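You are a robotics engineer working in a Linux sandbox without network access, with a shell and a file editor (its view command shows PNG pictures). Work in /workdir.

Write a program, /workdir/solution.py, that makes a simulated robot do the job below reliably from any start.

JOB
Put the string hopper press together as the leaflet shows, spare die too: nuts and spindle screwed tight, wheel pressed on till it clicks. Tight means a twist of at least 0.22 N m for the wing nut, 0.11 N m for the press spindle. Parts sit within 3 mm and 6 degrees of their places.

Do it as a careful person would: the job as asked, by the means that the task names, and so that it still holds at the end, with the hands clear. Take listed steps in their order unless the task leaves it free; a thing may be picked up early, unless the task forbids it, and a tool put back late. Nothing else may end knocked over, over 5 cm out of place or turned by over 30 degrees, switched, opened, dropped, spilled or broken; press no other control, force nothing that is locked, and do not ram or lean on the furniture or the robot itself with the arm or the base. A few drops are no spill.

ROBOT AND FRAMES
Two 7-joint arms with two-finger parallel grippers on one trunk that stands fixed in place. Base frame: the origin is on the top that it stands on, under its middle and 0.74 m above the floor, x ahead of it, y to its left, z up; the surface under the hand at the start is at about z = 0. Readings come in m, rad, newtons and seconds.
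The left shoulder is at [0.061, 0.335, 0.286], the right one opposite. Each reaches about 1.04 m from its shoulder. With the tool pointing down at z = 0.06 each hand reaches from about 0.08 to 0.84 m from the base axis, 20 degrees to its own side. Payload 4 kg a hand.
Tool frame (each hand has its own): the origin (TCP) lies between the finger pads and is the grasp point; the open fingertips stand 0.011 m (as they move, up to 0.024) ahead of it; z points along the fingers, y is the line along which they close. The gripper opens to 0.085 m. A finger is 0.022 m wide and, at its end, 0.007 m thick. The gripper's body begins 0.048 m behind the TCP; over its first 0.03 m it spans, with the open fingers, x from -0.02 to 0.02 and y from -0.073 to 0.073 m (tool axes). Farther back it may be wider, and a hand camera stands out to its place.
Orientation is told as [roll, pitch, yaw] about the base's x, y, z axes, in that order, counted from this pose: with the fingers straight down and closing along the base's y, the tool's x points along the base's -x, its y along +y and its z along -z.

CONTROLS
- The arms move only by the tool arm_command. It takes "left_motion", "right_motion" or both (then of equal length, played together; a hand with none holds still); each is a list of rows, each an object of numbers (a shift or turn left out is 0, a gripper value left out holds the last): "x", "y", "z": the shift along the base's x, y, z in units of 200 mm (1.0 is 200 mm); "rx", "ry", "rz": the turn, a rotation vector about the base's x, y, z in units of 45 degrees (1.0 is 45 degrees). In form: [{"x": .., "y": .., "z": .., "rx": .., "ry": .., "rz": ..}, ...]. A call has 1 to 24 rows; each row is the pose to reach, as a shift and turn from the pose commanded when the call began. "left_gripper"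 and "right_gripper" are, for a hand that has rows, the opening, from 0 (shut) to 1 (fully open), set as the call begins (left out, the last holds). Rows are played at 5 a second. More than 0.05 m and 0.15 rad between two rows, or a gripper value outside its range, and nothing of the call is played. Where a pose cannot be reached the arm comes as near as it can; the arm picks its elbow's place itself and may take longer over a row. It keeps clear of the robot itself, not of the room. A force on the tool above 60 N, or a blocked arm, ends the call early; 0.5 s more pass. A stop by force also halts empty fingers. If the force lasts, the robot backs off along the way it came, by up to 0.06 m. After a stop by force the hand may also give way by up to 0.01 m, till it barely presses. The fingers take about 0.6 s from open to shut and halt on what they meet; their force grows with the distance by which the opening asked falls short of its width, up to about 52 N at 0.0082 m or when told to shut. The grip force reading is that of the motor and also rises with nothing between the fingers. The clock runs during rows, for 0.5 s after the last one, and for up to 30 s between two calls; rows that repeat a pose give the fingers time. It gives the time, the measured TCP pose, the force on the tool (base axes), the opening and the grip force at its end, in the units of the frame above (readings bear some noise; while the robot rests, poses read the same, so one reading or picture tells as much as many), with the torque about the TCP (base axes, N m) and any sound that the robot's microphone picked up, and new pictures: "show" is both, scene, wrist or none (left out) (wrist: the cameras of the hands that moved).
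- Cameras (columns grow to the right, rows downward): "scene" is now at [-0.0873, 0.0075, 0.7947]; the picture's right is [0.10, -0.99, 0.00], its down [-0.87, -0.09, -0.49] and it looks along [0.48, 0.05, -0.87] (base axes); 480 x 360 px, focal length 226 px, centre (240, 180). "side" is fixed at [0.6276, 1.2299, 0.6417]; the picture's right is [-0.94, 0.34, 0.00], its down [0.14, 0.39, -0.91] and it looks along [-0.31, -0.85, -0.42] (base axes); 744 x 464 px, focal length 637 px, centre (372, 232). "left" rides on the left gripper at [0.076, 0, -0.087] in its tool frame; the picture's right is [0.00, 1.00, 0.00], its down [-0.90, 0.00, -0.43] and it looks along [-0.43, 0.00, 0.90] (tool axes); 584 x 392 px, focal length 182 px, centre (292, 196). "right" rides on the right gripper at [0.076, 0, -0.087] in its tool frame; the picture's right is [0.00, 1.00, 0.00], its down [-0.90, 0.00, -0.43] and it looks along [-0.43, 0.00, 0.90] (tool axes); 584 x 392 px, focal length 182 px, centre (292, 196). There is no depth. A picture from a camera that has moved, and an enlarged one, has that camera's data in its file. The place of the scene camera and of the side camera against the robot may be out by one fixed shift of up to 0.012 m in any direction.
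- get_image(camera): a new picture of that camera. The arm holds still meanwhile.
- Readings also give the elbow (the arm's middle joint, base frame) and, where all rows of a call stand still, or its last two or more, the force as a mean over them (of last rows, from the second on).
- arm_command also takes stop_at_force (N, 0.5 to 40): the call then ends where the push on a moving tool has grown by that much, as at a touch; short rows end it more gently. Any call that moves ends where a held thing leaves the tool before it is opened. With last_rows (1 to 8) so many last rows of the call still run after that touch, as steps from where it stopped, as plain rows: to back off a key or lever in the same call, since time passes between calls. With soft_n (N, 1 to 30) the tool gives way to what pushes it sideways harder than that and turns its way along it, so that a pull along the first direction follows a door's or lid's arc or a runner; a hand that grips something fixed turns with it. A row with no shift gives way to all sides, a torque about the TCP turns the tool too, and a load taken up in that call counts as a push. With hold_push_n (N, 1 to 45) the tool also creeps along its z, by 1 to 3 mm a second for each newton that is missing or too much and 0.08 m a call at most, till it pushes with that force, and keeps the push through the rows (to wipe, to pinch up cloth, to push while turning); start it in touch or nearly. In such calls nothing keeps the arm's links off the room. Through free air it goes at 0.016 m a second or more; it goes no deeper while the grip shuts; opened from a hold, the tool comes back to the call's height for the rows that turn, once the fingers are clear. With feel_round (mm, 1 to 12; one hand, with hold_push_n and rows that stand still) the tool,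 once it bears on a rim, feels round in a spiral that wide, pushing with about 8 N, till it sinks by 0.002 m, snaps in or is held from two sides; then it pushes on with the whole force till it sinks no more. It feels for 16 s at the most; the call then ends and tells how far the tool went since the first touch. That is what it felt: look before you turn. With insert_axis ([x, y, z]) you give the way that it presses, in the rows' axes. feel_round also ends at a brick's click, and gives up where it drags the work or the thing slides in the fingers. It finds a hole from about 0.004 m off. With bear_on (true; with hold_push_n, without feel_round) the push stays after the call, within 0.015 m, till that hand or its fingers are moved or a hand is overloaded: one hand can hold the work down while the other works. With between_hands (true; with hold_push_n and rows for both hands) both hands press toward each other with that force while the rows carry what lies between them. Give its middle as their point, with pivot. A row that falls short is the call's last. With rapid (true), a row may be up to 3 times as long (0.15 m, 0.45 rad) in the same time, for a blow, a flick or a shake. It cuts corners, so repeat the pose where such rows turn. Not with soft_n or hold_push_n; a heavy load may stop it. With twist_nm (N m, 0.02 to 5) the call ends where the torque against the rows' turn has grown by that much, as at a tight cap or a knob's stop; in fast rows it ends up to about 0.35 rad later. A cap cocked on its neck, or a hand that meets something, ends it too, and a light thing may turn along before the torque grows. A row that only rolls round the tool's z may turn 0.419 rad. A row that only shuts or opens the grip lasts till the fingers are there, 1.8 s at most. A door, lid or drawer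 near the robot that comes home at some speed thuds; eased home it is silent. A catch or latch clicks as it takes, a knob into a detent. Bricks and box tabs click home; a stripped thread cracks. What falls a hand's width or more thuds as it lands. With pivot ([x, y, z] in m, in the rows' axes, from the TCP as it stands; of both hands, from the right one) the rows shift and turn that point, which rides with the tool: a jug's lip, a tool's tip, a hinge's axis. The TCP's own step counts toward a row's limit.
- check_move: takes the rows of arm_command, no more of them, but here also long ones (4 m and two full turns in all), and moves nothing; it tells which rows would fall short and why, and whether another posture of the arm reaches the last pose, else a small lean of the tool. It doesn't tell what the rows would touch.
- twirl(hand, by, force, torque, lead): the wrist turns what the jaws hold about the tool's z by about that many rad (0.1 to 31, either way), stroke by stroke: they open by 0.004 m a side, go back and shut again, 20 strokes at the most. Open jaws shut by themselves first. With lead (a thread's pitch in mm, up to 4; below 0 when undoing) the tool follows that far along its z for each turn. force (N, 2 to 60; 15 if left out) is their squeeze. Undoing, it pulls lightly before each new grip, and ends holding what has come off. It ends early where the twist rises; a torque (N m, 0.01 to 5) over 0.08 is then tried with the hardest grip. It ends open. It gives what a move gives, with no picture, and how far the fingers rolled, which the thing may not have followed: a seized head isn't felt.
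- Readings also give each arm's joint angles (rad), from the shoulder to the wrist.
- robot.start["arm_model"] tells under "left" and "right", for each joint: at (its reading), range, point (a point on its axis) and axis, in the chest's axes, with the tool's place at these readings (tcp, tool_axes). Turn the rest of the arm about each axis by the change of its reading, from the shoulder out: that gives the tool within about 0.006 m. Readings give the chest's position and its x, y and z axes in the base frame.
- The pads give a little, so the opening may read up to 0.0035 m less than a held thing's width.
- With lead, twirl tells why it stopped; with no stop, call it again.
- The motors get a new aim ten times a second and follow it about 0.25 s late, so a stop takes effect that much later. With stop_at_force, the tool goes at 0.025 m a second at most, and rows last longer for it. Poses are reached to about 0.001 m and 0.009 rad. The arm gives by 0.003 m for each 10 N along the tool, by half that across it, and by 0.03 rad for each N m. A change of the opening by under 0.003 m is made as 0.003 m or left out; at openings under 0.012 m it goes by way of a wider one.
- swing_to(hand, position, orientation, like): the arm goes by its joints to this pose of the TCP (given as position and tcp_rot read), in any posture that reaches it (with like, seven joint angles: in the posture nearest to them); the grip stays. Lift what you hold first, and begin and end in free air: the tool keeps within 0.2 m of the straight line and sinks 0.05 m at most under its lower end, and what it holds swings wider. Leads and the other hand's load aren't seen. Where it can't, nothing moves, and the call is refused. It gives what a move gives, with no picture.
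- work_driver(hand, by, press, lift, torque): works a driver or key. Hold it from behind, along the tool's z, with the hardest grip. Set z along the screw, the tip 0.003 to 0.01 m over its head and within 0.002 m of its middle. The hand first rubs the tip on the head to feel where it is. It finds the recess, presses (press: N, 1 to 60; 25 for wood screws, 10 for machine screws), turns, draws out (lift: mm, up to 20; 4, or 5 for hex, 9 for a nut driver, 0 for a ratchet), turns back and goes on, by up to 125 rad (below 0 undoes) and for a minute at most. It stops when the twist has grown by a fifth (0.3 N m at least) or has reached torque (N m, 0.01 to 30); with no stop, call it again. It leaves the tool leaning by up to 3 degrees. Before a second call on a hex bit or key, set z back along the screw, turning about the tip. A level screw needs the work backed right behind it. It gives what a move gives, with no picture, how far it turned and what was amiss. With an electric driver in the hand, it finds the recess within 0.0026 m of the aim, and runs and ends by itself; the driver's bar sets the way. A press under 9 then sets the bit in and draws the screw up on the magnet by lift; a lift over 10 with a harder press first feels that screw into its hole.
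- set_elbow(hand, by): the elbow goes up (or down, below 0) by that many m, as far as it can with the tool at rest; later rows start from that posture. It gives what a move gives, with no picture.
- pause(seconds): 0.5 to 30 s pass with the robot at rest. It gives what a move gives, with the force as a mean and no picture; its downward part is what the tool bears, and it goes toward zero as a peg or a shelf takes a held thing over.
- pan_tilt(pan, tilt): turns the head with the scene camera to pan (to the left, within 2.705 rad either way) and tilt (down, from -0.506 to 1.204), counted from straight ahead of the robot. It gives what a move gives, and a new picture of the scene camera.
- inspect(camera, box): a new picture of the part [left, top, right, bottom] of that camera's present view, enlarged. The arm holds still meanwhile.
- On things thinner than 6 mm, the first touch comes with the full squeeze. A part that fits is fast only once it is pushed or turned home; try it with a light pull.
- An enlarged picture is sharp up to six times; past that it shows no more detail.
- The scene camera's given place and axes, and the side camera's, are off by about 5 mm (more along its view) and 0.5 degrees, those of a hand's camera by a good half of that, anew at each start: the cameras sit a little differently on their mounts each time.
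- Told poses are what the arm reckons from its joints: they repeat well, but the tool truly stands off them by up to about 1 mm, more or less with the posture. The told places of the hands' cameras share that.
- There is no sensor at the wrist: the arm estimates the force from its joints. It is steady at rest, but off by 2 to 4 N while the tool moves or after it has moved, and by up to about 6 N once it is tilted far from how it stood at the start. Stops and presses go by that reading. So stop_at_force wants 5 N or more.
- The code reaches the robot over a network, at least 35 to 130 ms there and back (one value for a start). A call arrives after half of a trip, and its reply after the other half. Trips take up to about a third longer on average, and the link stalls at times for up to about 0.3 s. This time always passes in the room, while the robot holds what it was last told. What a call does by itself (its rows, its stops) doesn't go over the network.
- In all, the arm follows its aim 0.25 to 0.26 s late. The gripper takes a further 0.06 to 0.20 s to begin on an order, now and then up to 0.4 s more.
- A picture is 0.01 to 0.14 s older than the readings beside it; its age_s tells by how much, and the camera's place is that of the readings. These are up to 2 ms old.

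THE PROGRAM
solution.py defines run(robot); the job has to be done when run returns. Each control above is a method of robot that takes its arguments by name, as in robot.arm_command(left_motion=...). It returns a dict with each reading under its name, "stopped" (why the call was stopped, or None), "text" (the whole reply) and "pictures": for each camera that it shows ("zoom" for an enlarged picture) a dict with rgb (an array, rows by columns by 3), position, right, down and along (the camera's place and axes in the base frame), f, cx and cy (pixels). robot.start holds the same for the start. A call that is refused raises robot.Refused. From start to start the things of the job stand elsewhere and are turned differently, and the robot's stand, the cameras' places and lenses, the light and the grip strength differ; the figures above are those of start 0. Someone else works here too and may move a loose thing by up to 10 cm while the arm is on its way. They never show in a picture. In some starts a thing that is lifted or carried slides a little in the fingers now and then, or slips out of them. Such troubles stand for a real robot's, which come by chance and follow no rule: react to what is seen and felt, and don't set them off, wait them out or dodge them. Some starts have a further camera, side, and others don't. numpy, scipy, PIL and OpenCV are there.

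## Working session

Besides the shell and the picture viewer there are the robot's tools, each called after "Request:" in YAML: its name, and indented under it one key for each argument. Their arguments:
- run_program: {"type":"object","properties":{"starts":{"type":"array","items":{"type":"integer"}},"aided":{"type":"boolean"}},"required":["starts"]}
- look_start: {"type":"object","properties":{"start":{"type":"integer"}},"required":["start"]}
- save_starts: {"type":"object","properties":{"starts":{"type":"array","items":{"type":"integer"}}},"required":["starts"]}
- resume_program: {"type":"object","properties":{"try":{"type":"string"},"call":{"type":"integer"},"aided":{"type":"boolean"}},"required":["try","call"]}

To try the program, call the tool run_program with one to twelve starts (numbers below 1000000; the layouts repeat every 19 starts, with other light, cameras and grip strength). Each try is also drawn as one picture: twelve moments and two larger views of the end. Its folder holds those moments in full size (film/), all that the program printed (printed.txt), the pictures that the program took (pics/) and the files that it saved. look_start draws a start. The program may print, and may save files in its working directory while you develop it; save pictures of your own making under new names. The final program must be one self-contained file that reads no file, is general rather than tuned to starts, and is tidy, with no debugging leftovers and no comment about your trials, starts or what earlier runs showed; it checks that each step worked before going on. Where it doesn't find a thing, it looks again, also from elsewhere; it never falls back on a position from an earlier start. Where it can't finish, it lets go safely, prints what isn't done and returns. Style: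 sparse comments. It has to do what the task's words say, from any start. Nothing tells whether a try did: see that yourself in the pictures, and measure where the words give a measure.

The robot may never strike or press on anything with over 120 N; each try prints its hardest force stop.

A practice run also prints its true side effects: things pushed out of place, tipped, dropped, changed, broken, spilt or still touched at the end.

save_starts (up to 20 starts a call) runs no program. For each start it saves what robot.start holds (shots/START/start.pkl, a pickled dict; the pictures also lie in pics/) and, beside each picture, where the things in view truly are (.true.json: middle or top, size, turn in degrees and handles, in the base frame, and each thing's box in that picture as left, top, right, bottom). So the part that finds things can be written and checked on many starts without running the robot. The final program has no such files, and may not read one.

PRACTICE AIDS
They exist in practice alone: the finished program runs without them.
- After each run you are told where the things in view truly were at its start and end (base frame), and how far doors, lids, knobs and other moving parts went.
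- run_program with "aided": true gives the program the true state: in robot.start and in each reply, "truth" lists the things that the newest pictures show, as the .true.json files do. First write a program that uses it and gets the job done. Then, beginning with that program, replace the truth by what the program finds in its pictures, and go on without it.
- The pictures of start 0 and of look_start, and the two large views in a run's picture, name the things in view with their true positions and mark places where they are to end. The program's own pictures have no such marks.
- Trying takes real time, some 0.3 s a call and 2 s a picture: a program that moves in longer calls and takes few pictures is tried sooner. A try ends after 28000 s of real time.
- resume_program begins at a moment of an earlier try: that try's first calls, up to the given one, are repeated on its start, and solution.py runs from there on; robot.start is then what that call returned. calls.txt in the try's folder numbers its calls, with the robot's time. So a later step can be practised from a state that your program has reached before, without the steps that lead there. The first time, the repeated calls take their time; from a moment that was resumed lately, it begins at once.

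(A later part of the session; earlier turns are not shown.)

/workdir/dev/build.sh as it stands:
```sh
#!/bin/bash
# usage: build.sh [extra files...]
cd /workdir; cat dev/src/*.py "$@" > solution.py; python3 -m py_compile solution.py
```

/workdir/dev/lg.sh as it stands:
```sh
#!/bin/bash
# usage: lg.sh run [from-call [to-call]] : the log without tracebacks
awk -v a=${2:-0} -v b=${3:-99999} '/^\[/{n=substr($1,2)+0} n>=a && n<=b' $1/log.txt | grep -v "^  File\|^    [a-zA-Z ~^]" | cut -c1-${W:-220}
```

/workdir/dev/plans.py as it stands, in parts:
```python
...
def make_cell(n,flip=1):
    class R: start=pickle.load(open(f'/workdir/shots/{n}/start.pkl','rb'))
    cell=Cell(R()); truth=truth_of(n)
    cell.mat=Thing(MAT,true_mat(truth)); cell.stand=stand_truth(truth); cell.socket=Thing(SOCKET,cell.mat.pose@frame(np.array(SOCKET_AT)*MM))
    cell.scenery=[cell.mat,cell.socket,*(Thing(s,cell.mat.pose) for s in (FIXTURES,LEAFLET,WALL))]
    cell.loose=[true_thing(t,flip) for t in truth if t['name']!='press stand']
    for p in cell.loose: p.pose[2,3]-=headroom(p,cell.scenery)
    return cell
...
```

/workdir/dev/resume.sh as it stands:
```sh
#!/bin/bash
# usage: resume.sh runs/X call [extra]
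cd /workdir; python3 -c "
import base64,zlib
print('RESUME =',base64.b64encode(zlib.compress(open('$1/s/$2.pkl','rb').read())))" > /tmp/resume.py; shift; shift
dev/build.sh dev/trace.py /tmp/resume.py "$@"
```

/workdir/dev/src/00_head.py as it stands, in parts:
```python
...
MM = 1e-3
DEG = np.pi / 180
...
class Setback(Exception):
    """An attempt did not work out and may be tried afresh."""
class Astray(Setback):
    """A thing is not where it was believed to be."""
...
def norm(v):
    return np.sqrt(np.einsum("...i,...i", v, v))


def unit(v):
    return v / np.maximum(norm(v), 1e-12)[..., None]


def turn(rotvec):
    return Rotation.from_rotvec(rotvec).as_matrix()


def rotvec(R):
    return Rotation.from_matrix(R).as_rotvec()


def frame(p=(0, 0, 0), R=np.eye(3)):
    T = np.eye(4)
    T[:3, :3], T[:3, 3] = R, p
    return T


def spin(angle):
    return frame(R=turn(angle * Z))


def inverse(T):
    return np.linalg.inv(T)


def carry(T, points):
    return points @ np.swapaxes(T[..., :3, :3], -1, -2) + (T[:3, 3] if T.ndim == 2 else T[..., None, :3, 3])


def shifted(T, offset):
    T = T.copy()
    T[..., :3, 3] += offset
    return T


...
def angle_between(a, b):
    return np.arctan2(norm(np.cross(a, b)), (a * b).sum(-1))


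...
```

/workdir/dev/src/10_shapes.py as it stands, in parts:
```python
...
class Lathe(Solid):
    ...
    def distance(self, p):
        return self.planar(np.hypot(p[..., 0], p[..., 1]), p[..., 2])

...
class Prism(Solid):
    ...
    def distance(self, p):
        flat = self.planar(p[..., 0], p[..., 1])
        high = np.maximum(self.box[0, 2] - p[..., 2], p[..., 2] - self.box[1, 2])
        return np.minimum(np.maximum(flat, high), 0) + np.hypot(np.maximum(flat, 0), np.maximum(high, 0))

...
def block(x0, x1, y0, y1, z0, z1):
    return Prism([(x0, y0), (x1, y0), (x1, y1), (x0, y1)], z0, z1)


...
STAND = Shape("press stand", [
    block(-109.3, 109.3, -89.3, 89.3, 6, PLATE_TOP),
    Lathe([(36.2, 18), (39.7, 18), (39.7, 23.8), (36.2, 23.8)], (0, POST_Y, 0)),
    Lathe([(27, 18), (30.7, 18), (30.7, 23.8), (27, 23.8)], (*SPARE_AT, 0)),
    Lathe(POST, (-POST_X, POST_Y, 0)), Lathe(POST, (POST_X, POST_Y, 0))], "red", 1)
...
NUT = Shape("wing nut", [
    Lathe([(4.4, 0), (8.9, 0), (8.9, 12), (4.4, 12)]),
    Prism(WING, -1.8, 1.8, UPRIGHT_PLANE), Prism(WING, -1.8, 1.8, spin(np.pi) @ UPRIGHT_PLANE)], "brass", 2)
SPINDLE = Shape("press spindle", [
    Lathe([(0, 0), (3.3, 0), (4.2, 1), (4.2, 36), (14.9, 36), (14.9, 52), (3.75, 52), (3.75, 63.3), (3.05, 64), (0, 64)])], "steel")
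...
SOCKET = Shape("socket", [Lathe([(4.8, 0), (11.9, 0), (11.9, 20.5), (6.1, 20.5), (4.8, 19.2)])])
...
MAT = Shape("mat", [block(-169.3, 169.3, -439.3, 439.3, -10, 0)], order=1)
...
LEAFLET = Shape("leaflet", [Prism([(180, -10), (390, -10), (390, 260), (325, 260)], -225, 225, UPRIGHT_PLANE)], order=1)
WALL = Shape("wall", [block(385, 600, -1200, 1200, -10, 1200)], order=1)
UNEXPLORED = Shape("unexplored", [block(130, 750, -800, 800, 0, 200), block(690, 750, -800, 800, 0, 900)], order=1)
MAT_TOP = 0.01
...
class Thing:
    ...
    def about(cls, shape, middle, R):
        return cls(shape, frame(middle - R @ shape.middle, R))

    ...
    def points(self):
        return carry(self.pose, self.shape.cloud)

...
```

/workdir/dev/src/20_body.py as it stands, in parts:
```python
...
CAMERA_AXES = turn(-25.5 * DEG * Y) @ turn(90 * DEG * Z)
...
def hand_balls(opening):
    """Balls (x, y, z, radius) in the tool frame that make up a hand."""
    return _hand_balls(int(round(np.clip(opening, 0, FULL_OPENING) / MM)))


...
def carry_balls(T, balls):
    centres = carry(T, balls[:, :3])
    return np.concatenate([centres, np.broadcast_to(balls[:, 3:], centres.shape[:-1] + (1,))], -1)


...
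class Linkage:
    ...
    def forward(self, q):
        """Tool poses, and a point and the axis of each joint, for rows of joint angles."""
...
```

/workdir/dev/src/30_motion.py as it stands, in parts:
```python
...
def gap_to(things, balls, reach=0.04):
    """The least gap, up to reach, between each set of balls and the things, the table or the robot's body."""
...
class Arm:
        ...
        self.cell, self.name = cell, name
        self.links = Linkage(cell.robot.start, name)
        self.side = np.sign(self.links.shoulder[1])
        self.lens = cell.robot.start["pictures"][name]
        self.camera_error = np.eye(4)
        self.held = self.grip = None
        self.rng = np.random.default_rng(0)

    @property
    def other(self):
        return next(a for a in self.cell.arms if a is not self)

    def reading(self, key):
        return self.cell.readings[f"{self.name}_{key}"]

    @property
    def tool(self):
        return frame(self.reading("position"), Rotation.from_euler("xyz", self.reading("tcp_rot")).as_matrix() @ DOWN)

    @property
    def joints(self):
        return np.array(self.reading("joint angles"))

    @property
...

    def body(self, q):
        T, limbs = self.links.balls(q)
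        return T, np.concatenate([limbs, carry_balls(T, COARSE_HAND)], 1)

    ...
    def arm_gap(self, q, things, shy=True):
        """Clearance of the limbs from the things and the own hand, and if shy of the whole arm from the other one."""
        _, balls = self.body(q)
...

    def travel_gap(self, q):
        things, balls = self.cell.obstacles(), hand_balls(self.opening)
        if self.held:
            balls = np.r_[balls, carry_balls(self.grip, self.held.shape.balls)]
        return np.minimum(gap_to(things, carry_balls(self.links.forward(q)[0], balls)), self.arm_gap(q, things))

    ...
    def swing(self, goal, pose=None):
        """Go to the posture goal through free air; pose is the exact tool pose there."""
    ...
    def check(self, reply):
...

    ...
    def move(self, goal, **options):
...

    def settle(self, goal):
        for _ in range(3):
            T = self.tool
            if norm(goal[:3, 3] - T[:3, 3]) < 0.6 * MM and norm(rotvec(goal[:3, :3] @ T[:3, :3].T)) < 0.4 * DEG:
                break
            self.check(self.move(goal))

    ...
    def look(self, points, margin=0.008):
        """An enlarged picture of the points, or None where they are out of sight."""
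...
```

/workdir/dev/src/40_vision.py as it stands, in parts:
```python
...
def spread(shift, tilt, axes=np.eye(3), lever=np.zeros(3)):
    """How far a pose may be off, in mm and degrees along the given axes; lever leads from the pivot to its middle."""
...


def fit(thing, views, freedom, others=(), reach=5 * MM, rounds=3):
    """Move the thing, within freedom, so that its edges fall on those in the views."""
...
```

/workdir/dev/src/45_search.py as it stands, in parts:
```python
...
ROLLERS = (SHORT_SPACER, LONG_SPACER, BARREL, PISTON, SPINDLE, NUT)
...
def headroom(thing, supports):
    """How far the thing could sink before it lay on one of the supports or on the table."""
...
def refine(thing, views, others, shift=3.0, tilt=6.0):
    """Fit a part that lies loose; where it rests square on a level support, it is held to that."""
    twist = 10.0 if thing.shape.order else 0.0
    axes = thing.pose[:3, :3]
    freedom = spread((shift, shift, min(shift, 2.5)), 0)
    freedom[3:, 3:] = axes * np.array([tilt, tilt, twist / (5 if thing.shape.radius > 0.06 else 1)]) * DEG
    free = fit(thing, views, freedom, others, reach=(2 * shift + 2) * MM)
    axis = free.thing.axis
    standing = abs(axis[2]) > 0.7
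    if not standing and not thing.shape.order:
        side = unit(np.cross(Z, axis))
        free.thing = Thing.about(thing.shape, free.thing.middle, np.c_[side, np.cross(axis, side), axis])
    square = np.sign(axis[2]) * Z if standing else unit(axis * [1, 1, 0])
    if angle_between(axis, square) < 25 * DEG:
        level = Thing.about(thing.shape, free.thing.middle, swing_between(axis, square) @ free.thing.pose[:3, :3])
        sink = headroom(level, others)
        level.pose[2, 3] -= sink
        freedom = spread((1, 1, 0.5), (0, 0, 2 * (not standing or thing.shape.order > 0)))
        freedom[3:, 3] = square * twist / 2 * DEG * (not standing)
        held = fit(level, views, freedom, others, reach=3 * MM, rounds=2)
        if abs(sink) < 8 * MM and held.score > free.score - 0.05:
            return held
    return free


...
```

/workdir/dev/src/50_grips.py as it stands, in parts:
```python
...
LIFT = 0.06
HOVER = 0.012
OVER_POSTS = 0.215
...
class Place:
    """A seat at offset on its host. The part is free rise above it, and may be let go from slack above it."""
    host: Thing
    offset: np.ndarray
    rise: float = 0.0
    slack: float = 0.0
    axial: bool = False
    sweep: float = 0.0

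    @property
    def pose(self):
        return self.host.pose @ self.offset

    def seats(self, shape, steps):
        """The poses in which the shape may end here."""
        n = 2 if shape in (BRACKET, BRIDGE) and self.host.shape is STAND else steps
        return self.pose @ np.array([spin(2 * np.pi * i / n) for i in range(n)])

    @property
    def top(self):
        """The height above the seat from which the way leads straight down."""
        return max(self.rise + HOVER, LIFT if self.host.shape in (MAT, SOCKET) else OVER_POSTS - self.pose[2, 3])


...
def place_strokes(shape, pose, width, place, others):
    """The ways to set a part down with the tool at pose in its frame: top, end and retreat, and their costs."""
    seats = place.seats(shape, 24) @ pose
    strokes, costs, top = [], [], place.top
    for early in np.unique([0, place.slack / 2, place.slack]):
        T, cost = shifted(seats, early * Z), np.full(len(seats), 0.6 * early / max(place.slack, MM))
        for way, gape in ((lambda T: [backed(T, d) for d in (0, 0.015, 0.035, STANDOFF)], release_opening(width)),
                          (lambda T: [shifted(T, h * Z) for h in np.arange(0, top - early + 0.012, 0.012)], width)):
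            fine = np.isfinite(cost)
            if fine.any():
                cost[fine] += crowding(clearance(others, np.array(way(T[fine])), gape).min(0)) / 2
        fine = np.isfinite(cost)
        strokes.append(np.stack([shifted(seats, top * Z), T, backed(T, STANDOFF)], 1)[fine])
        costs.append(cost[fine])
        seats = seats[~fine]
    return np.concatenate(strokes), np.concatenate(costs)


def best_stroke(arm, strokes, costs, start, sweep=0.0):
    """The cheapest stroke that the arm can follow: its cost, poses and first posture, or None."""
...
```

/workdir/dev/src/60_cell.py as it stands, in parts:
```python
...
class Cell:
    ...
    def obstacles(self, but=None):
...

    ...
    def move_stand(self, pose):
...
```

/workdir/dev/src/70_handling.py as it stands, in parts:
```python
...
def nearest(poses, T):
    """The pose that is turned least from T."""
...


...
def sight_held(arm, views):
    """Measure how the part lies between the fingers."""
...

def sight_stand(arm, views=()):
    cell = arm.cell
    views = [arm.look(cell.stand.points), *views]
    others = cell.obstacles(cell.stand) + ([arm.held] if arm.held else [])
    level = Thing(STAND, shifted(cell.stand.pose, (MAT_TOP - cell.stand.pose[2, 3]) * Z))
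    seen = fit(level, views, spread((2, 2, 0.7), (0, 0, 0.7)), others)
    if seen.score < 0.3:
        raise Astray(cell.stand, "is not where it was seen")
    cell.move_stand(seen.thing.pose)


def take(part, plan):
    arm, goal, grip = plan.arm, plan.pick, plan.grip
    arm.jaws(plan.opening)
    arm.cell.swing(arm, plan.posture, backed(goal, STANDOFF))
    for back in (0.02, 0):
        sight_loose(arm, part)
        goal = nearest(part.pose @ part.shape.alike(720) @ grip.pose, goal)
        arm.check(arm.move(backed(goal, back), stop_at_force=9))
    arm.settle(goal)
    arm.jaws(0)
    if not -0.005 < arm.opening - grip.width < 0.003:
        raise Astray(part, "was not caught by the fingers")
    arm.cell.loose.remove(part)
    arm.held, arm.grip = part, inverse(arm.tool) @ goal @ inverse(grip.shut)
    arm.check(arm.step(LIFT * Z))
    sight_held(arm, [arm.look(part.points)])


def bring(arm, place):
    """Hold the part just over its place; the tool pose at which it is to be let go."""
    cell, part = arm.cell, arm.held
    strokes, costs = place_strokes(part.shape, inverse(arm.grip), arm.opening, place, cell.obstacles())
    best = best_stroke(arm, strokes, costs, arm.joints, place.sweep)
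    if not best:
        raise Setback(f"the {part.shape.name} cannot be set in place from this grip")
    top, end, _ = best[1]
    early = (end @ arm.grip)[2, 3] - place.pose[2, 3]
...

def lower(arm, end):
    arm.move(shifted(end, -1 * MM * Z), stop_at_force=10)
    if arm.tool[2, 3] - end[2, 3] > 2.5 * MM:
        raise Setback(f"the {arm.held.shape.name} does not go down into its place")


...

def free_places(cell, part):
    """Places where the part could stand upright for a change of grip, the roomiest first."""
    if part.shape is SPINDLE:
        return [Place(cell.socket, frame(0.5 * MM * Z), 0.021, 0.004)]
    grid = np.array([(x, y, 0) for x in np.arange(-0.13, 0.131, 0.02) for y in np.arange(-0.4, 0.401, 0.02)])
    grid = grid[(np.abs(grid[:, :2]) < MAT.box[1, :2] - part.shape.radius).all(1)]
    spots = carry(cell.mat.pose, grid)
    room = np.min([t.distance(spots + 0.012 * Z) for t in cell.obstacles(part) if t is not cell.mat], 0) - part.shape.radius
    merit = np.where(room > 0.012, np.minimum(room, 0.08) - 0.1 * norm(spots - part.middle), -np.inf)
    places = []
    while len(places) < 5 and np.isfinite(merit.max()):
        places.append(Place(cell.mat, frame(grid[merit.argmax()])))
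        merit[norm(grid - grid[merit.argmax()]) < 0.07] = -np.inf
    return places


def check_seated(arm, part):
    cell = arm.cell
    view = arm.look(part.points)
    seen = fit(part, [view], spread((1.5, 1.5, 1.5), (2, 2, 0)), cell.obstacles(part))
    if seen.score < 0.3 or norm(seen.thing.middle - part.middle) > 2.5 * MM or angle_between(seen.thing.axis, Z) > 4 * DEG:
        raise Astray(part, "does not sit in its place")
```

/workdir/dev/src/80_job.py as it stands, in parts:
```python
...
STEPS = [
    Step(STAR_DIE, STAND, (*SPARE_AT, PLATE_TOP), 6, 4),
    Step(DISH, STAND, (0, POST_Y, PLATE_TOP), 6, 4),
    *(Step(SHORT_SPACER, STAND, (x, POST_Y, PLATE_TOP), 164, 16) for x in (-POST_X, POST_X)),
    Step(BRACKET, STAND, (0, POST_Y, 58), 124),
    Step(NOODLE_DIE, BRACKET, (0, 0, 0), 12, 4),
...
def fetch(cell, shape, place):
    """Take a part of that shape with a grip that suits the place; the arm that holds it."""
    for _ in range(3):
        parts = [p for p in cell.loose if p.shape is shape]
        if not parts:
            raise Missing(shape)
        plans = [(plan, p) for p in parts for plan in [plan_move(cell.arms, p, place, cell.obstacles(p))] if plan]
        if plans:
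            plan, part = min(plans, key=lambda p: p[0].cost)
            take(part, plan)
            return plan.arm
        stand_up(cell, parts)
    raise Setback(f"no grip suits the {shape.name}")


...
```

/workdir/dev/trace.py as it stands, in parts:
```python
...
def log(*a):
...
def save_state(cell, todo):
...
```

View /workdir/pics/a.png

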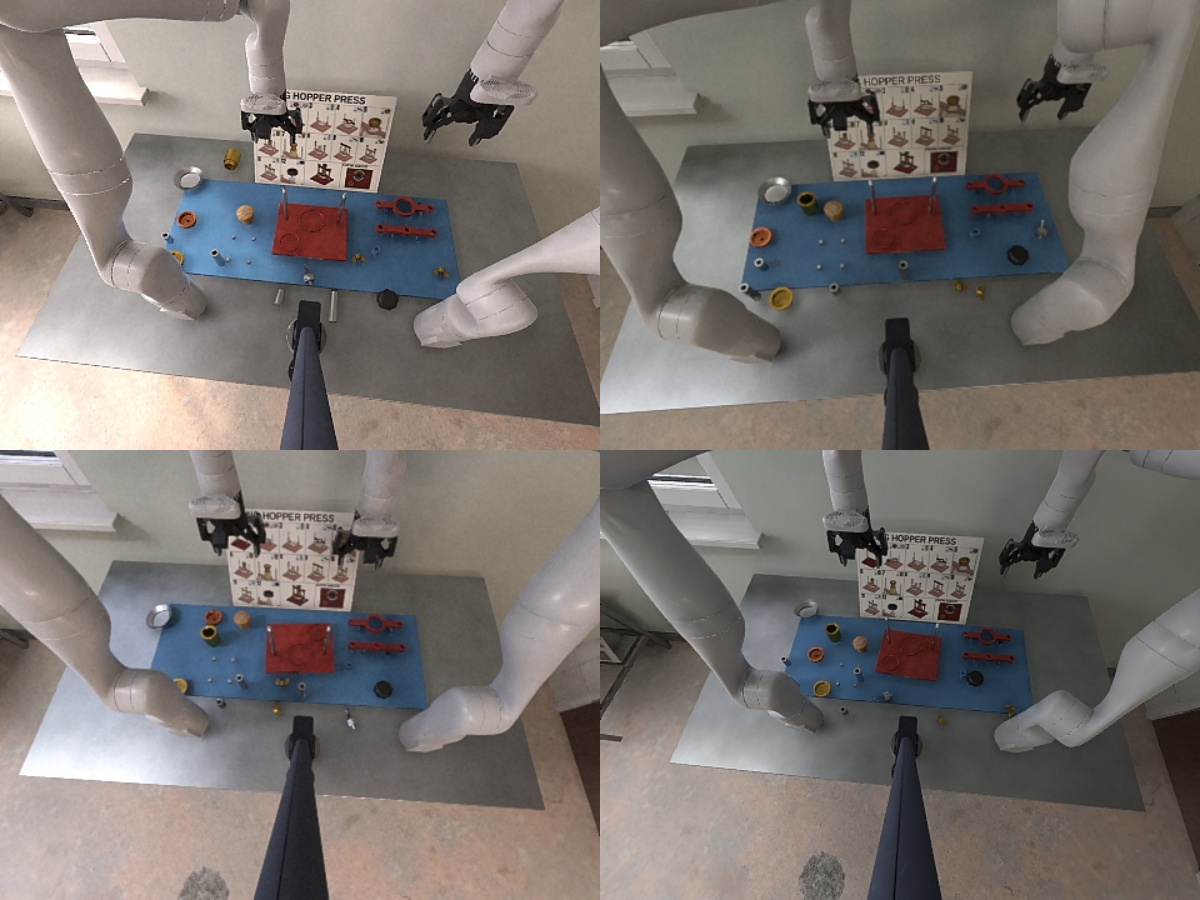

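```bash
cd /workdir; python3 - <<'EOF'
exec(open('/workdir/dev/plans.py').read().split("if __name__")[0])
for n,(wall,front) in {0:((120,72),(114,80)),5:((94,51),(91,62)),9:((130,66),(128,76))}.items():
    c=make_cell(n); p=c.robot.start['pictures']['scene']; ray=lambda u,v:np.array(p['along'])+np.array(p['right'])*(u-p['cx'])/p['f']+np.array(p['down'])*(v-p['cy'])/p['f']
    o=np.array(p['position'])-c.mat.pose[:3,3]; r=ray(*wall); a=o+r*(.39-o[0])/r[0]; r=ray(*front); b=o+r*(a[2]-o[2])/r[2]; print(a,b)
EOF
python3 - <<'EOF'
def sub(p,a,b,n=1):
    s=open(p).read(); assert a in s,(p,a); open(p,'w').write(s.replace(a,b))
sub('dev/src/10_shapes.py','[block(385, 600, -1200, 1200, -10, 1200)]','[block(385, 600, -1200, 1200, -10, 1200), block(310, 390, 560, 1200, 100, 1200)]')
p='dev/src/45_search.py'
sub(p,'''    twist = 10.0 if thing.shape.order else 0.0
''','''    twist, supports = 10.0 if thing.shape.order else 0.0, others
    others = [t for t in others if t.shape is not MAT]
''')
sub(p,"sink = headroom(level, others)","sink = headroom(level, supports)")
sub(p,"held.score > free.score - 0.05:","held.score > free.score - (0.15 if angle_between(axis, square) < 4 * DEG else 0.05):")
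p='dev/src/50_grips.py'
sub(p,'''    axial: bool = False
    sweep: float = 0.0
''','''    axial: bool = False
    sweep: float = 0.0
    lying: bool = False
''')
sub(p,'''        return self.pose @ np.array([spin(2 * np.pi * i / n) for i in range(n)])
''','''        spins = np.array([spin(2 * np.pi * i / n) for i in range(n)])
        if not self.lying:
            return self.pose @ spins
        sides = [Thing.about(shape, np.zeros(3), turn(a * DEG * (X if shape is NUT else Y))) for a in (90, -90)]
        return np.concatenate([self.pose @ spins @ shifted(t.pose, -t.points[:, 2].min() * Z) for t in sides])
''')
sub(p,'''    seats = place.seats(shape, 24) @ pose
''','''    seats = place.seats(shape, 24) @ pose
    seats = seats[seats[:, 2, 2] < 0.05]
''')
sub(p,'''    return np.concatenate(strokes), np.concatenate(costs)''','''    return np.concatenate(strokes), np.concatenate(costs)''')
p='dev/src/70_handling.py'
s=open(p).read(); a=s.index('def sight_stand'); b=s.index('def take(')
s=s[:a]+'''def sight_stand(arm, views, shift):
    """Fit the stand, and with it all that is on it, to the views; whether they bore it out."""
    cell = arm.cell
    others = cell.obstacles(cell.stand) + ([arm.held] if arm.held else [])
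    level = Thing(STAND, shifted(cell.stand.pose, (MAT_TOP - cell.stand.pose[2, 3]) * Z))
    seen = fit(level, [v for v in views if v], spread((shift, shift, 0.6), (0, 0, shift / 3)), others, reach=(2 + 1.5 * shift) * MM)
    good = seen.score > 0.3 and seen.count > 150
    if good:
        cell.move_stand(seen.thing.pose)
    return good


'''+s[b:]
a=s.index('def bring'); b=s.index('def lower')
s=s[:a]+'''def go_over(arm, place):
    """Swing the held part to high above its place; the seat that it is to take, and the height to let it go at."""
    cell, part = arm.cell, arm.held
    strokes, costs = place_strokes(part.shape, inverse(arm.grip), arm.opening, place, cell.obstacles())
    best = best_stroke(arm, strokes, costs, arm.joints, place.sweep)
    if not best:
        raise Setback(f"the {part.shape.name} cannot be set in place from this grip")
    _, stroke, posture = best
    first, end = stroke[0], stroke[1] @ arm.grip
    for back in (0.09, 0.05) if place.on_stand else ():
        lookout = shifted(stroke[0], back * unit(stroke[0, :3, :3] @ CAMERA_AXES[:, 1] * [1, 1, 0]) + 0.015 * Z)
        clear = gap_to(cell.obstacles(), carry_balls(lookout, arm.balls)) > 0.015
        if clear and (other := arm.posture(np.r_[[lookout], stroke], sweep=place.sweep)) is not None:
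            first, posture = lookout, other
            break
    cell.swing(arm, posture, first)
    if place.on_stand and not sight_stand(arm, [arm.look(cell.stand.points)], 2):
        raise Astray(cell.stand, "is not where it was seen")
    seat = nearest(place.seats(part.shape, 720), end)
    return seat, max(end[2, 3] - seat[2, 3], 0)


def bring(arm, place):
    """Hold the part just over its place; the tool pose at which it is to be let go."""
    cell, part = arm.cell, arm.held
    seat, early = go_over(arm, place)

    def aim(height):
        return shifted(nearest(place.seats(part.shape, 720), seat), height * Z) @ inverse(arm.grip)

    arm.check(arm.move(aim(place.top)))
    if place.top > place.rise + HOVER + 2 * MM:
        arm.check(arm.move(aim(place.rise + HOVER), stop_at_force=9))
    for _ in range(3):
        view = arm.look(np.r_[part.points, part.points - (HOVER + 0.01) * Z])
        sight_held(arm, [view])
        if place.on_stand:
            sight_stand(arm, [arm.look(cell.stand.points), view], 0.8)
        if place.host.shape not in (MAT, STAND):
            seen = fit(place.host, [view], spread((0.8, 0.8, 0.3), 0), cell.obstacles(place.host) + [part], reach=3 * MM)
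            if seen.score > 0.35 and seen.count > 60:
                place.host.pose = seen.thing.pose
        before = part.points
        arm.settle(aim(place.rise + HOVER))
        if norm(part.points - before).max() < 3 * MM:
            break
    return aim(early)


'''+s[b:]
a=s.index('def free_places'); b=s.index('def check_seated')
s=s[:a]+'''def free_places(cell, part):
    """Places where the part could be set down for a change of grip, the best first."""
    grid = np.array([(x, y, 0) for x in np.arange(-0.13, 0.131, 0.02) for y in np.arange(-0.4, 0.401, 0.02)])
    grid = grid[(np.abs(grid[:, :2]) < MAT.box[1, :2] - part.shape.radius).all(1)]
    spots = carry(cell.mat.pose, grid)
    room = np.min([t.distance(spots + 0.012 * Z) for t in cell.obstacles(part) if t is not cell.mat], 0) - part.shape.radius
    merit = np.minimum(room, 0.08) - 0.1 * norm(spots - part.middle) - 0.15 * np.abs(grid[:, 0])
    merit[(room < 0.012) | (norm(spots - part.middle) < 0.03)] = -np.inf
    offsets = []
    while len(offsets) < 4 and np.isfinite(merit.max()):
        offsets.append(frame(grid[merit.argmax()]))
        merit[norm(grid - grid[merit.argmax()]) < 0.07] = -np.inf
    upright = [Place(cell.socket, frame(0.5 * MM * Z), 0.021, 0.004)] if part.shape is SPINDLE else [Place(cell.mat, o) for o in offsets]
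    return upright + [Place(cell.mat, o, lying=True) for o in offsets if part.shape in ROLLERS]


'''+s[b:]
open(p,'w').write(s)
sub('dev/src/50_grips.py','''    @property
    def top(self):
        """The height above the seat from which the way leads straight down."""
        return max(self.rise + HOVER, LIFT if self.host.shape in (MAT, SOCKET) else OVER_POSTS - self.pose[2, 3])''','''    @property
    def on_stand(self):
        return self.host.shape not in (MAT, SOCKET)

    @property
    def top(self):
        """The height above the seat from which the way leads straight down."""
        return max(self.rise + HOVER, OVER_POSTS - self.pose[2, 3] if self.on_stand else LIFT)''')
p='dev/src/30_motion.py'
sub(p,'''    def travel_gap(self, q):
        things, balls = self.cell.obstacles(), hand_balls(self.opening)
        if self.held:
            balls = np.r_[balls, carry_balls(self.grip, self.held.shape.balls)]
        return np.minimum(gap_to(things, carry_balls(self.links.forward(q)[0], balls)), self.arm_gap(q, things))''','''    def travel_gap(self, q):
        things = self.cell.obstacles()
        return np.minimum(gap_to(things, carry_balls(self.links.forward(q)[0], self.balls)), self.arm_gap(q, things))''')
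sub(p,'''    def body(self, q):''','''    @property
    def balls(self):
        """The hand and what it holds, in the tool frame."""
        hand = hand_balls(self.opening)
        return np.r_[hand, carry_balls(self.grip, self.held.shape.balls)] if self.held else hand

    def body(self, q):''')
sub(p,'''        for _ in range(3):
            T = self.tool
            if norm(goal[:3, 3] - T[:3, 3]) < 0.6 * MM and norm(rotvec(goal[:3, :3] @ T[:3, :3].T)) < 0.4 * DEG:''','''        for slack in (1, 1.5, 2):
            T = self.tool
            if norm(goal[:3, 3] - T[:3, 3]) < 0.6 * slack * MM and norm(rotvec(goal[:3, :3] @ T[:3, :3].T)) < 0.35 * slack * DEG:''')
sub('dev/src/80_job.py','for _ in range(3):\n        parts','for _ in range(4):\n        parts')
sub('dev/src/80_job.py','stand_up','shift_grip')
EOF
dev/resume.sh runs/012_start0 180
```

```text
[0.39  0.573 0.186] [0.339 0.579 0.186]
[0.39  0.61  0.164] [0.325 0.6   0.164]
[0.39  0.58  0.177] [0.324 0.567 0.177]
```

Request:
resume_program:
  try: "012_start0"
  call: 180

```text
start 0: the program ran to its end; ended at 502 s after 152 calls; force stops 0; side effects: none; picture: runs/013_start0/film.png
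truly, at the start (base frame, m): press stand middle [0.31, 0.015, 0.101], turned -90.0 degrees; steel catch dish middle [0.464, 0.447, 0.02], turned -99.0 degrees; short spacer middle [0.098, 0.084, 0.01], turned 82.0 degrees; long spacer middle [0.18, 0.269, 0.05], turned 3.0 degrees; short spacer middle [0.235, 0.442, 0.03], turned -13.0 degrees; long spacer middle [0.088, -0.067, 0.01], turned -91.0 degrees; barrel bracket middle [0.425, -0.275, 0.028], turned -90.0 degrees; brass noodle die middle [0.169, 0.406, 0.019], turned 12.0 degrees; copper star die middle [0.307, 0.408, 0.019], turned -132.0 degrees; brass barrel middle [0.56, 0.32, 0.025], turned -92.0 degrees; wooden piston middle [0.331, 0.22, 0.036], turned 171.0 degrees; top bridge middle [0.335, -0.275, 0.03], turned -90.0 degrees; wing nut middle [0.215, -0.369, 0.019], turned -102.0 degrees; wing nut middle [0.233, -0.131, 0.019], turned -81.0 degrees; press spindle middle [0.167, 0.012, 0.025], turned 21.0 degrees; black hand wheel middle [0.122, -0.213, 0.015], turned 163.0 degrees
truly, at the end (base frame, m): press stand middle [0.31, 0.015, 0.101], turned -90.0 degrees; steel catch dish middle [0.34, 0.016, 0.038], turned -175.0 degrees; short spacer middle [0.34, -0.065, 0.048], turned 38.0 degrees; long spacer middle [0.34, 0.095, 0.12], turned -72.0 degrees; short spacer middle [0.34, 0.095, 0.048], turned -98.0 degrees; long spacer middle [0.34, -0.065, 0.12], turned -52.0 degrees; barrel bracket middle [0.34, 0.015, 0.074], turned -90.0 degrees; brass noodle die middle [0.34, 0.015, 0.077], turned 11.0 degrees; copper star die middle [0.26, 0.075, 0.037], turned 94.0 degrees; brass barrel middle [0.34, 0.015, 0.103], turned -120.0 degrees; wooden piston middle [0.34, 0.015, 0.124],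 turned 111.0 degrees; top bridge middle [0.34, 0.015, 0.168], turned -90.0 degrees; wing nut middle [0.215, -0.369, 0.019], turned -102.0 degrees; wing nut middle [0.233, -0.131, 0.019], turned -81.0 degrees; press spindle middle [0.167, 0.012, 0.025], turned 21.0 degrees; black hand wheel middle [0.122, -0.213, 0.015], turned 163.0 degrees
RuntimeError: so far
```

```bash
cd /workdir; W=190 dev/lg.sh runs/013_start0 | grep "STEP\|check_seated\|force': 10\|sight_stand\|SETBACK\|gripper': 0.0\|bring" | sed 's/arm_c//; s/T \[.*\] o/o/'; ls runs/013_start0/s
cat > /tmp/e1.py <<'EOF'
def EXPERIMENT(cell):
    step = STEPS[11]
    place = Place(cell.stand, frame(np.array(step.at) * MM), step.rise * MM, 0, True, 1.65)
    arm = fetch(cell, NUT, place)
    end = bring(arm, place)
    save_state(cell, 11)
    log("end", end[:3, 3] * 1e3, arm.tool[:3, 2])
    arm.move(end, stop_at_force=6)
    save_state(cell, 11)
    log("nut bottom over stand", (arm.held.pose[2, 3] - cell.stand.pose[2, 3]) * 1e3)
EOF
dev/resume.sh runs/013_start0 332 /tmp/e1.py; tail -2 runs/013_start0/calls.txt
```

```text
[180 t=287] ==== STEP 6 barrel
[189 t=308]      l [0 0 0 0 0 0] {'left_gripper': 0.0} -> [576.3 319.5  33.8] F [-1.5 -2.5  2.9] o 49.2 ff 52.1 j7 -0.414  
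[197 t=317]      l [  0.3   0.  -13.2   0.2   0.2  -0. ] {'stop_at_force': 10} -> [336.2 376.   43.9] F [-0.6  0.  -2.4] o 49.2 ff 51.9 j7 -0.749  
[207 t=333]      l [0 0 0 0 0 0] {'left_gripper': 0.0} -> [341.6 375.9  42.5] F [-0.4  0.2  3.1] o 49.2 ff 51.4 j7 -0.154  
[212 t=343] sight_stand press stand [212] score 0.54 n 443 d [-0.3 -1.2  0.2] r [ 0.   0.  -0.2] at [310.7  15.  104.2] tilt 0.0
[216 t=350] sight_stand press stand [216, 215] score 0.71 n 454 d [ 0.4 -0.4 -0.5] r [0.  0.  0.2] at [311.1  14.6 103.5] tilt 0.0
[216 t=350] bring noodle die [215] score 0.74 n 54 d [1.4 0.6 0. ] r [0. 0. 0.] at [341.5  15.4  76.7] tilt 0.0
[219 t=355]      l [  0.5   0.9 -26.6  -0.5   0.2  -0. ] {'stop_at_force': 10} -> [332.1  12.9 124.8] F [ 0.1 -1.9  3.1] o 49.2 ff 51.9 j7 -2.608  
[222 t=360] check_seated barrel [222] score 0.71 n 741 d [1.1 0.1 0.8] r [-0.2 -0.1 -0. ] at [341.2  14.9 103.4] tilt 0.2
[222 t=360] ==== STEP 7 piston
[232 t=373]      l [0 0 0 0 0 0] {'left_gripper': 0.0} -> [334.2 215.1  68.7] F [0.  1.3 0.5] o 50.8 ff 51.6 j7 -2.461  
[237 t=379] sight_stand press stand [237] score 0.68 n 431 d [-0.2  0.4 -0.3] r [ 0.  0. -0.] at [310.9  14.9 103.7] tilt 0.0
[241 t=384] sight_stand press stand [241, 240] score 0.59 n 787 d [ 0.2  0.2 -0.3] r [ 0.   0.  -0.1] at [311.1  15.1 103.7] tilt 0.0
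[241 t=384] bring barrel [240] score 0.60 n 88 d [0.8 0.1 0. ] r [0. 0. 0.] at [340.9  15.3 102.8] tilt 0.0
[243 t=387]      l [  0.    0.2 -49.5   0.1  -0.1  -0.1] {'stop_at_force': 10} -> [337.5  10.2 156.8] F [-0.2 -0.5  6.7] o 50.8 ff 52.0 j7 -2.061  
[246 t=392] check_seated piston [246] score 0.90 n 268 d [-0.2 -0.2  0.6] r [ 0.6 -0.2 -0. ] at [340.8  15.2 124.2] tilt 0.6
[246 t=392] ==== STEP 8 long spacer
[255 t=404]      l [0 0 0 0 0 0] {'left_gripper': 0.0} -> [183.1 258.9  80.8] F [-0.3 -1.3  1.2] o 21.2 ff 51.9 j7 -2.576  
[256 t=405] !!!! SETBACK the long spacer slipped out of the fingers
[261 t=411] ==== STEP 8 long spacer
[270 t=424]      l [0 0 0 0 0 0] {'left_gripper': 0.0} -> [183.2 257.5  80.9] F [-0.5 -0.8  1.5] o 22.0 ff 51.4 j7 -2.735  
[275 t=430] sight_stand press stand [275] score 0.64 n 255 d [-0.3 -0.2 -0. ] r [ 0.  0. -0.] at [310.8  14.9 104. ] tilt 0.0
[279 t=432] sight_stand press stand [279, 278] score 0.50 n 65 d [-1.7  0.4  0.1] r [0.  0.  0.2] at [309.1  15.3 104.1] tilt 0.0
[281 t=439]      l [   0.3    0.2 -125.    -0.1   -0.    -0. ] {'stop_at_force': 10} -> [335.   85.9 150.8] F [-1.4 -0.4  2.4] o 22.0 ff 51.9 j7 -2.166  
[284 t=442] check_seated long spacer [284] score 0.77 n 340 d [ 0.1  0.9 -0.7] r [-0.3  0.  -0. ] at [340.8  95.8 119.3] tilt 0.3
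[284 t=442] ==== STEP 9 long spacer
[292 t=454]      l [0 0 0 0 0 0] {'left_gripper': 0.0} -> [120.3 -67.8  26.8] F [ 0.4 -0.1  1.4] o 20.4 ff 51.7 j7 -0.871  
[297 t=462] sight_stand press stand [297] score 0.61 n 275 d [-0.3 -0.8  0.1] r [ 0.  0. -0.] at [310.5  14.1 104.1] tilt 0.0
[301 t=464] sight_stand press stand [301, 300] score 0.65 n 196 d [0.6 0.2 0.4] r [0. 0. 0.] at [311.   14.3 104.4] tilt 0.0
[305 t=466] sight_stand press stand [305, 304] score 0.71 n 187 d [-0.2 -0.   0.2] r [0.  0.  0.1] at [310.8  14.3 104.2] tilt 0.0
[307 t=472]      l [  -0.2   -0.4 -125.5    0.2    0.1    0.4] {'stop_at_force': 10} -> [325.3 -69.3 154.9] F [-2.1 -2.   3.2] o 20.4 ff 51.4 j7 -2.58  
[310 t=477] check_seated long spacer [310] score 0.68 n 344 d [ 0.2  0.7 -0.2] r [-0.3  0.5  0. ] at [341.3 -64.9 120. ] tilt 0.6
[310 t=477] ==== STEP 10 top bridge
[318 t=488]      l [0 0 0 0 0 0] {'left_gripper': 0.0} -> [ 335.7 -271.    44.6] F [-0.2 -0.2 -0.6] o 30.0 ff 52.1 j7 -2.578  
[323 t=492] sight_stand press stand [323] score 0.79 n 178 d [-0.2  1.  -0.1] r [ 0.  0. -0.] at [310.6  15.3 103.9] tilt 0.0
[327 t=495] sight_stand press stand [327, 326] score 0.70 n 497 d [ 0.4 -0.7 -0.7] r [0. 0. 0.] at [311.   14.6 103.3] tilt 0.0
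[329 t=498]      l [ -0.5   0.4 -44.5  -0.1  -0.3   0.1] {'stop_at_force': 10} -> [339.8  19.4 183.1] F [-0.3  0.   0.6] o 30.0 ff 51.5 j7 -2.149  
[332 t=502] check_seated top bridge [332] score 0.54 n 504 d [-0.4  0.6  0.5] r [0.1 0.3 0. ] at [340.6  15.3 167.7] tilt 0.3
[332 t=502] ==== STEP 11 wing nut
180.pkl
222.pkl
246.pkl
261.pkl
284.pkl
310.pkl
332.pkl
331 501.9 s arm_command
332 502.0 s inspect
```

Request:
resume_program:
  try: "013_start0"
  call: 332

```text
start 0: the program ran to its end; ended at 551 s after 30 calls; force stops 0; side effects: none; picture: runs/014_start0/film.png
truly, at the start (base frame, m): press stand middle [0.31, 0.015, 0.101], turned -90.0 degrees; steel catch dish middle [0.464, 0.447, 0.02], turned -99.0 degrees; short spacer middle [0.098, 0.084, 0.01], turned 82.0 degrees; long spacer middle [0.18, 0.269, 0.05], turned 3.0 degrees; short spacer middle [0.235, 0.442, 0.03], turned -13.0 degrees; long spacer middle [0.088, -0.067, 0.01], turned -91.0 degrees; barrel bracket middle [0.425, -0.275, 0.028], turned -90.0 degrees; brass noodle die middle [0.169, 0.406, 0.019], turned 12.0 degrees; copper star die middle [0.307, 0.408, 0.019], turned -132.0 degrees; brass barrel middle [0.56, 0.32, 0.025], turned -92.0 degrees; wooden piston middle [0.331, 0.22, 0.036], turned 171.0 degrees; top bridge middle [0.335, -0.275, 0.03], turned -90.0 degrees; wing nut middle [0.215, -0.369, 0.019], turned -102.0 degrees; wing nut middle [0.233, -0.131, 0.019], turned -81.0 degrees; press spindle middle [0.167, 0.012, 0.025], turned 21.0 degrees; black hand wheel middle [0.122, -0.213, 0.015], turned 163.0 degrees
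truly, at the end (base frame, m): press stand middle [0.31, 0.015, 0.101], turned -90.0 degrees; steel catch dish middle [0.34, 0.016, 0.038], turned -175.0 degrees; long spacer middle [0.34, 0.095, 0.12], turned -87.0 degrees; short spacer middle [0.34, 0.095, 0.048], turned -98.0 degrees; long spacer middle [0.34, -0.065, 0.12], turned -52.0 degrees; barrel bracket middle [0.34, 0.015, 0.074], turned -90.0 degrees; brass noodle die middle [0.34, 0.015, 0.077], turned 11.0 degrees; copper star die middle [0.26, 0.075, 0.037], turned 94.0 degrees; brass barrel middle [0.34, 0.015, 0.103], turned -120.0 degrees; wooden piston middle [0.34, 0.015, 0.124], turned 111.0 degrees; top bridge middle [0.29, -0.237, 0.025], turned -102.0 degrees; wing nut middle [0.215, -0.369, 0.019], turned -102.0 degrees; wing nut middle [0.226, -0.291, 0.018], turned 25.0 degrees; press spindle middle [0.167, 0.012, 0.025], turned 21.0 degrees; black hand wheel middle [0.122, -0.213, 0.015], turned 163.0 degrees; blue work board middle [0.31, 0.015, 0.015], turned -90.0 degrees
<run_path>.Astray: the wing nut slipped out of the fingers
```

```bash
cd /workdir; dev/lg.sh runs/014_start0; cat runs/014_start0/calls.txt | tail -32 | head -5;  head -3 runs/013_start0/calls.txt; wc -l runs/01[234]_start0/calls.txt
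```

```text
[332 t=502] plan wing nut press stand cpu 0.0 None
[332 t=502] plan wing nut press stand cpu 0.0 None
[332 t=502] plan wing nut mat cpu 0.1 None
[332 t=502] plan wing nut mat cpu 0.1 None
[332 t=502] plan wing nut mat cpu 0.1 None
[332 t=502] plan wing nut mat cpu 0.1 None
[332 t=502] plan wing nut mat cpu 0.1 None
[332 t=502] plan wing nut mat cpu 0.1 None
[332 t=502] plan wing nut mat cpu 0.1 None
[332 t=502] plan wing nut mat cpu 0.1 None
[332 t=502] plan wing nut mat cpu 0.2 ('left', '4.30', 'grip z', [-0.0, -0.82, -0.57], 'at', '[ 0.  16.8 27.7]', 'open', 0.050600000000000006)
[333 t=505]     arm_c l [0 0 0 0 0 0] {'left_gripper': 0.595} -> [339.3  35.1 239.3] F [ 0.7 -1.2 -1.9] T [ -6. -19. -12.] o 50.8 ff 0.1 j7 -2.124  
[334 t=508]     swing l   -> [ 342.1 -299.   263.3] F [-0.5 -1.8  0.6] T [17. -3. -4.] o 50.8 ff 0.1 j7 -2.262  
[335 t=512]     swing l   -> [ 182.7 -140.5   85. ] F [-0.7 -2.1  1.5] T [16. -5. -5.] o 50.8 ff 0.1 j7 -2.431  
[336 t=512] sight_loose wing nut [336] score 0.62 n 320 d [ 1.4 -2.   0. ] r [-2.  -0.3  0.4] at [ 233.9 -131.6   19. ] tilt 90.0
[337 t=514]     arm_c l [ 23.8   4.2 -32.9  -1.8  -0.6   0.5] {'stop_at_force': 9} -> [ 206.6 -135.7   51.6] F [-1.  -1.4  0.3] T [  2. -19.  21.] o 50.8 ff 0.1 j7 -2.503  
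[338 t=514] sight_loose wing nut [338] score 0.72 n 335 d [-0.  -0.3  0.1] r [-0.2 -0.  -0.3] at [ 233.9 -131.9   19.1] tilt 90.0
[339 t=516]     arm_c l [ 11.1   1.1 -15.8  -0.7   0.1  -0.2] {'stop_at_force': 9} -> [ 218.3 -135.    36.2] F [-0.4 -1.6  0.1] T [ 3. -9.  6.] o 50.8 ff 0.1 j7 -2.529  
[340 t=516]     arm_c l [-0.6  0.4 -0.4 -0.1  0.1 -0.2]  -> [ 217.2 -134.8   35.8] F [ 0.2 -1.6 -0.5] T [  7. -14.   4.] o 50.8 ff 0.1 j7 -2.543  
[341 t=518]     arm_c l [0 0 0 0 0 0] {'left_gripper': 0.0} -> [ 217.2 -134.9   36. ] F [ 0.2 -1.4 -0.3] T [  4. -13.   0.] o 41.6 ff 51.3 j7 -2.543  
[342 t=519]     arm_c l [ 0.  0. 60.  0.  0.  0.]  -> [ 216.9 -134.3   96.3] F [-1.9 -1.1 -0.3] T [  7. -28. -12.] o 41.6 ff 51.8 j7 -2.435  
[343 t=519] sight_held wing nut [343] score 0.76 n 328 d [-0.4 -0.8 -0.2] r [ 0.9  0.1 -1.1] at [ 233.9 -132.1   79.7] tilt 89.8
[344 t=524]     swing l   -> [ 244.  -255.3  320.5] F [-0.2 -2.4 -2.1] T [-14.   6. -19.] o 41.6 ff 51.5 j7 -2.871  
[345 t=526]     swing l   -> [ 220.1 -246.7   98.4] F [ 0.9 -3.2  0.3] T [ 33.   7. -10.] o 41.6 ff 51.5 j7 -2.906  
[346 t=527]     arm_c l [ 0.  -0.1  0.1 -0.   0.   0.1]  -> [ 220.3 -246.9   98.8] F [ 1.1 -3.2  0.1] T [ 32.  11. -14.] o 41.6 ff 51.5 j7 -2.906  
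[347 t=530]     arm_c l [ -0.2   0.1 -48.3  -0.    0.    0.1] {'stop_at_force': 9} -> [ 219.9 -247.2   50.2] F [ 1.  -3.6  0.5] T [ 39.  18. -29.] o 41.6 ff 51.3 j7 -2.847  
[348 t=530] sight_held wing nut [348] score 0.71 n 328 d [ 0.5 -0.7  0.2] r [ 0.2 -0.1 -0.2] at [ 220.9 -264.2   33.4] tilt 0.1
[349 t=530]     arm_c l [-0.4  0.9 -0.  -0.  -0.1 -0.5]  -> [ 219.9 -245.8   50.3] F [ 0.8 -4.3 -0.7] T [ 36.   8. -34.] o 41.6 ff 52.0 j7 -2.847  
[350 t=532]     arm_c l [ -0.4  -0.5 -13.1  -0.1  -0.1   0. ] {'stop_at_force': 10} -> [ 219.4 -247.    38.2] F [ 0.9 -3.9  1.1] T [ 41.  25. -36.] o 41.6 ff 51.3 j7 -2.833  
[351 t=533]     arm_c l [0 0 0 0 0 0] {'left_gripper': 0.619} -> [ 219.3 -245.9   36.8] F [ 1.  -3.5  0.5] T [ 34.  18. -41.] o 53.2 ff 0.0 j7 -2.831  
[352 t=536]     arm_c l [ 0.7 49.1 34.5  0.   0.   0. ] {'stop_at_force': 12} -> [ 220.2 -197.4   71.9] F [ 1.6 -3.2 -2. ] T [-14.   6. -38.] o 53.2 ff 0.0 j7 -2.827  
[352 t=536] plan wing nut press stand cpu 0.0 None
[352 t=536] plan wing nut press stand cpu 0.0 ('left', '2.77', 'grip z', [0.0, 0.0, -1.0], 'at', '[ 0.   0.  25.9]', 'open', 0.0358)
[353 t=537]     arm_c l [0 0 0 0 0 0] {'left_gripper': 0.421} -> [ 220.1 -197.5   71.8] F [ 1.5 -3.2 -2. ] T [-12.   5. -37.] o 36.4 ff 0.1 j7 -2.827  
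[354 t=542]     swing l   -> [ 440.6 -396.7  462. ] F [ 0.2 -3.1 -0.8] T [ 1. 14.  3.] o 36.4 ff 0.0 j7 -1.869  
[355 t=544]     swing l   -> [ 220.1 -263.2   96. ] F [-0.8 -2.4 -0.5] T [ 14. -24.   4.] o 36.4 ff 0.0 j7 -1.59  
[356 t=544] sight_loose wing nut [356] score 0.62 n 344 d [-0.9 -0.6 -0.1] r [ 0.  -0.  -0.4] at [ 219.5 -263.9   21.2] tilt 0.0
[357 t=546]     arm_c l [ -0.6  -0.7 -40.2   0.1  -0.2  -0.4] {'stop_at_force': 9} -> [ 219.4 -264.1   55.4] F [ 0.3 -2.1  1.4] T [21. -7.  7.] o 36.4 ff 0.2 j7 -1.609  
[358 t=546] sight_loose wing nut [358] score 0.63 n 283 d [-0.1  0.2 -0.3] r [-0. -0.  0.] at [ 219.5 -263.7   21. ] tilt 0.0
[359 t=548]     arm_c l [  0.1   0.4 -19.9  -0.1   0.1  -0.1] {'stop_at_force': 9} -> [ 220.2 -263.4   36. ] F [-0.3 -1.9  2.3] T [ 9. -7. -5.] o 36.4 ff 0.1 j7 -1.609  
[360 t=548]     arm_c l [-0.7 -0.3 -0.5 -0.1  0.2  0.4]  -> [ 219.7 -263.5   35.9] F [ 0.4 -2.6  1. ] T [ 24.  -4. -12.] o 36.4 ff 0.2 j7 -1.613  
[361 t=550]     arm_c l [0 0 0 0 0 0] {'left_gripper': 0.0} -> [ 219.7 -263.5   35.8] F [ 0.2 -2.7  1. ] T [ 26.  -6. -12.] o 18.0 ff 51.5 j7 -1.613  
[362 t=551]     arm_c l [ 0.  0. 60.  0.  0.  0.]  -> [ 218.9 -263.7   95.4] F [ 1.3 -0.1 -0.4] T [ 9.  6. -7.] o 0.0 ff 38.2 j7 -1.592 STOP stopped in row 3 (left hand): the held thing left the tool; the commanded pose 
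[362 t=551] !!!! SETBACK the wing nut slipped out of the fingers
[362 t=551] Traceback (most recent call last):
<run_path>.Astray: the wing nut slipped out of the fingers

[362 t=551] END
331 501.9 s arm_command
332 502.0 s inspect
333 504.6 s arm_command
334 508.3 s swing_to
335 512.0 s swing_to
1 3.1 s swing_to
2 5.9 s swing_to
3 5.9 s inspect
  180 runs/012_start0/calls.txt
  332 runs/013_start0/calls.txt
  362 runs/014_start0/calls.txt
  874 total
```

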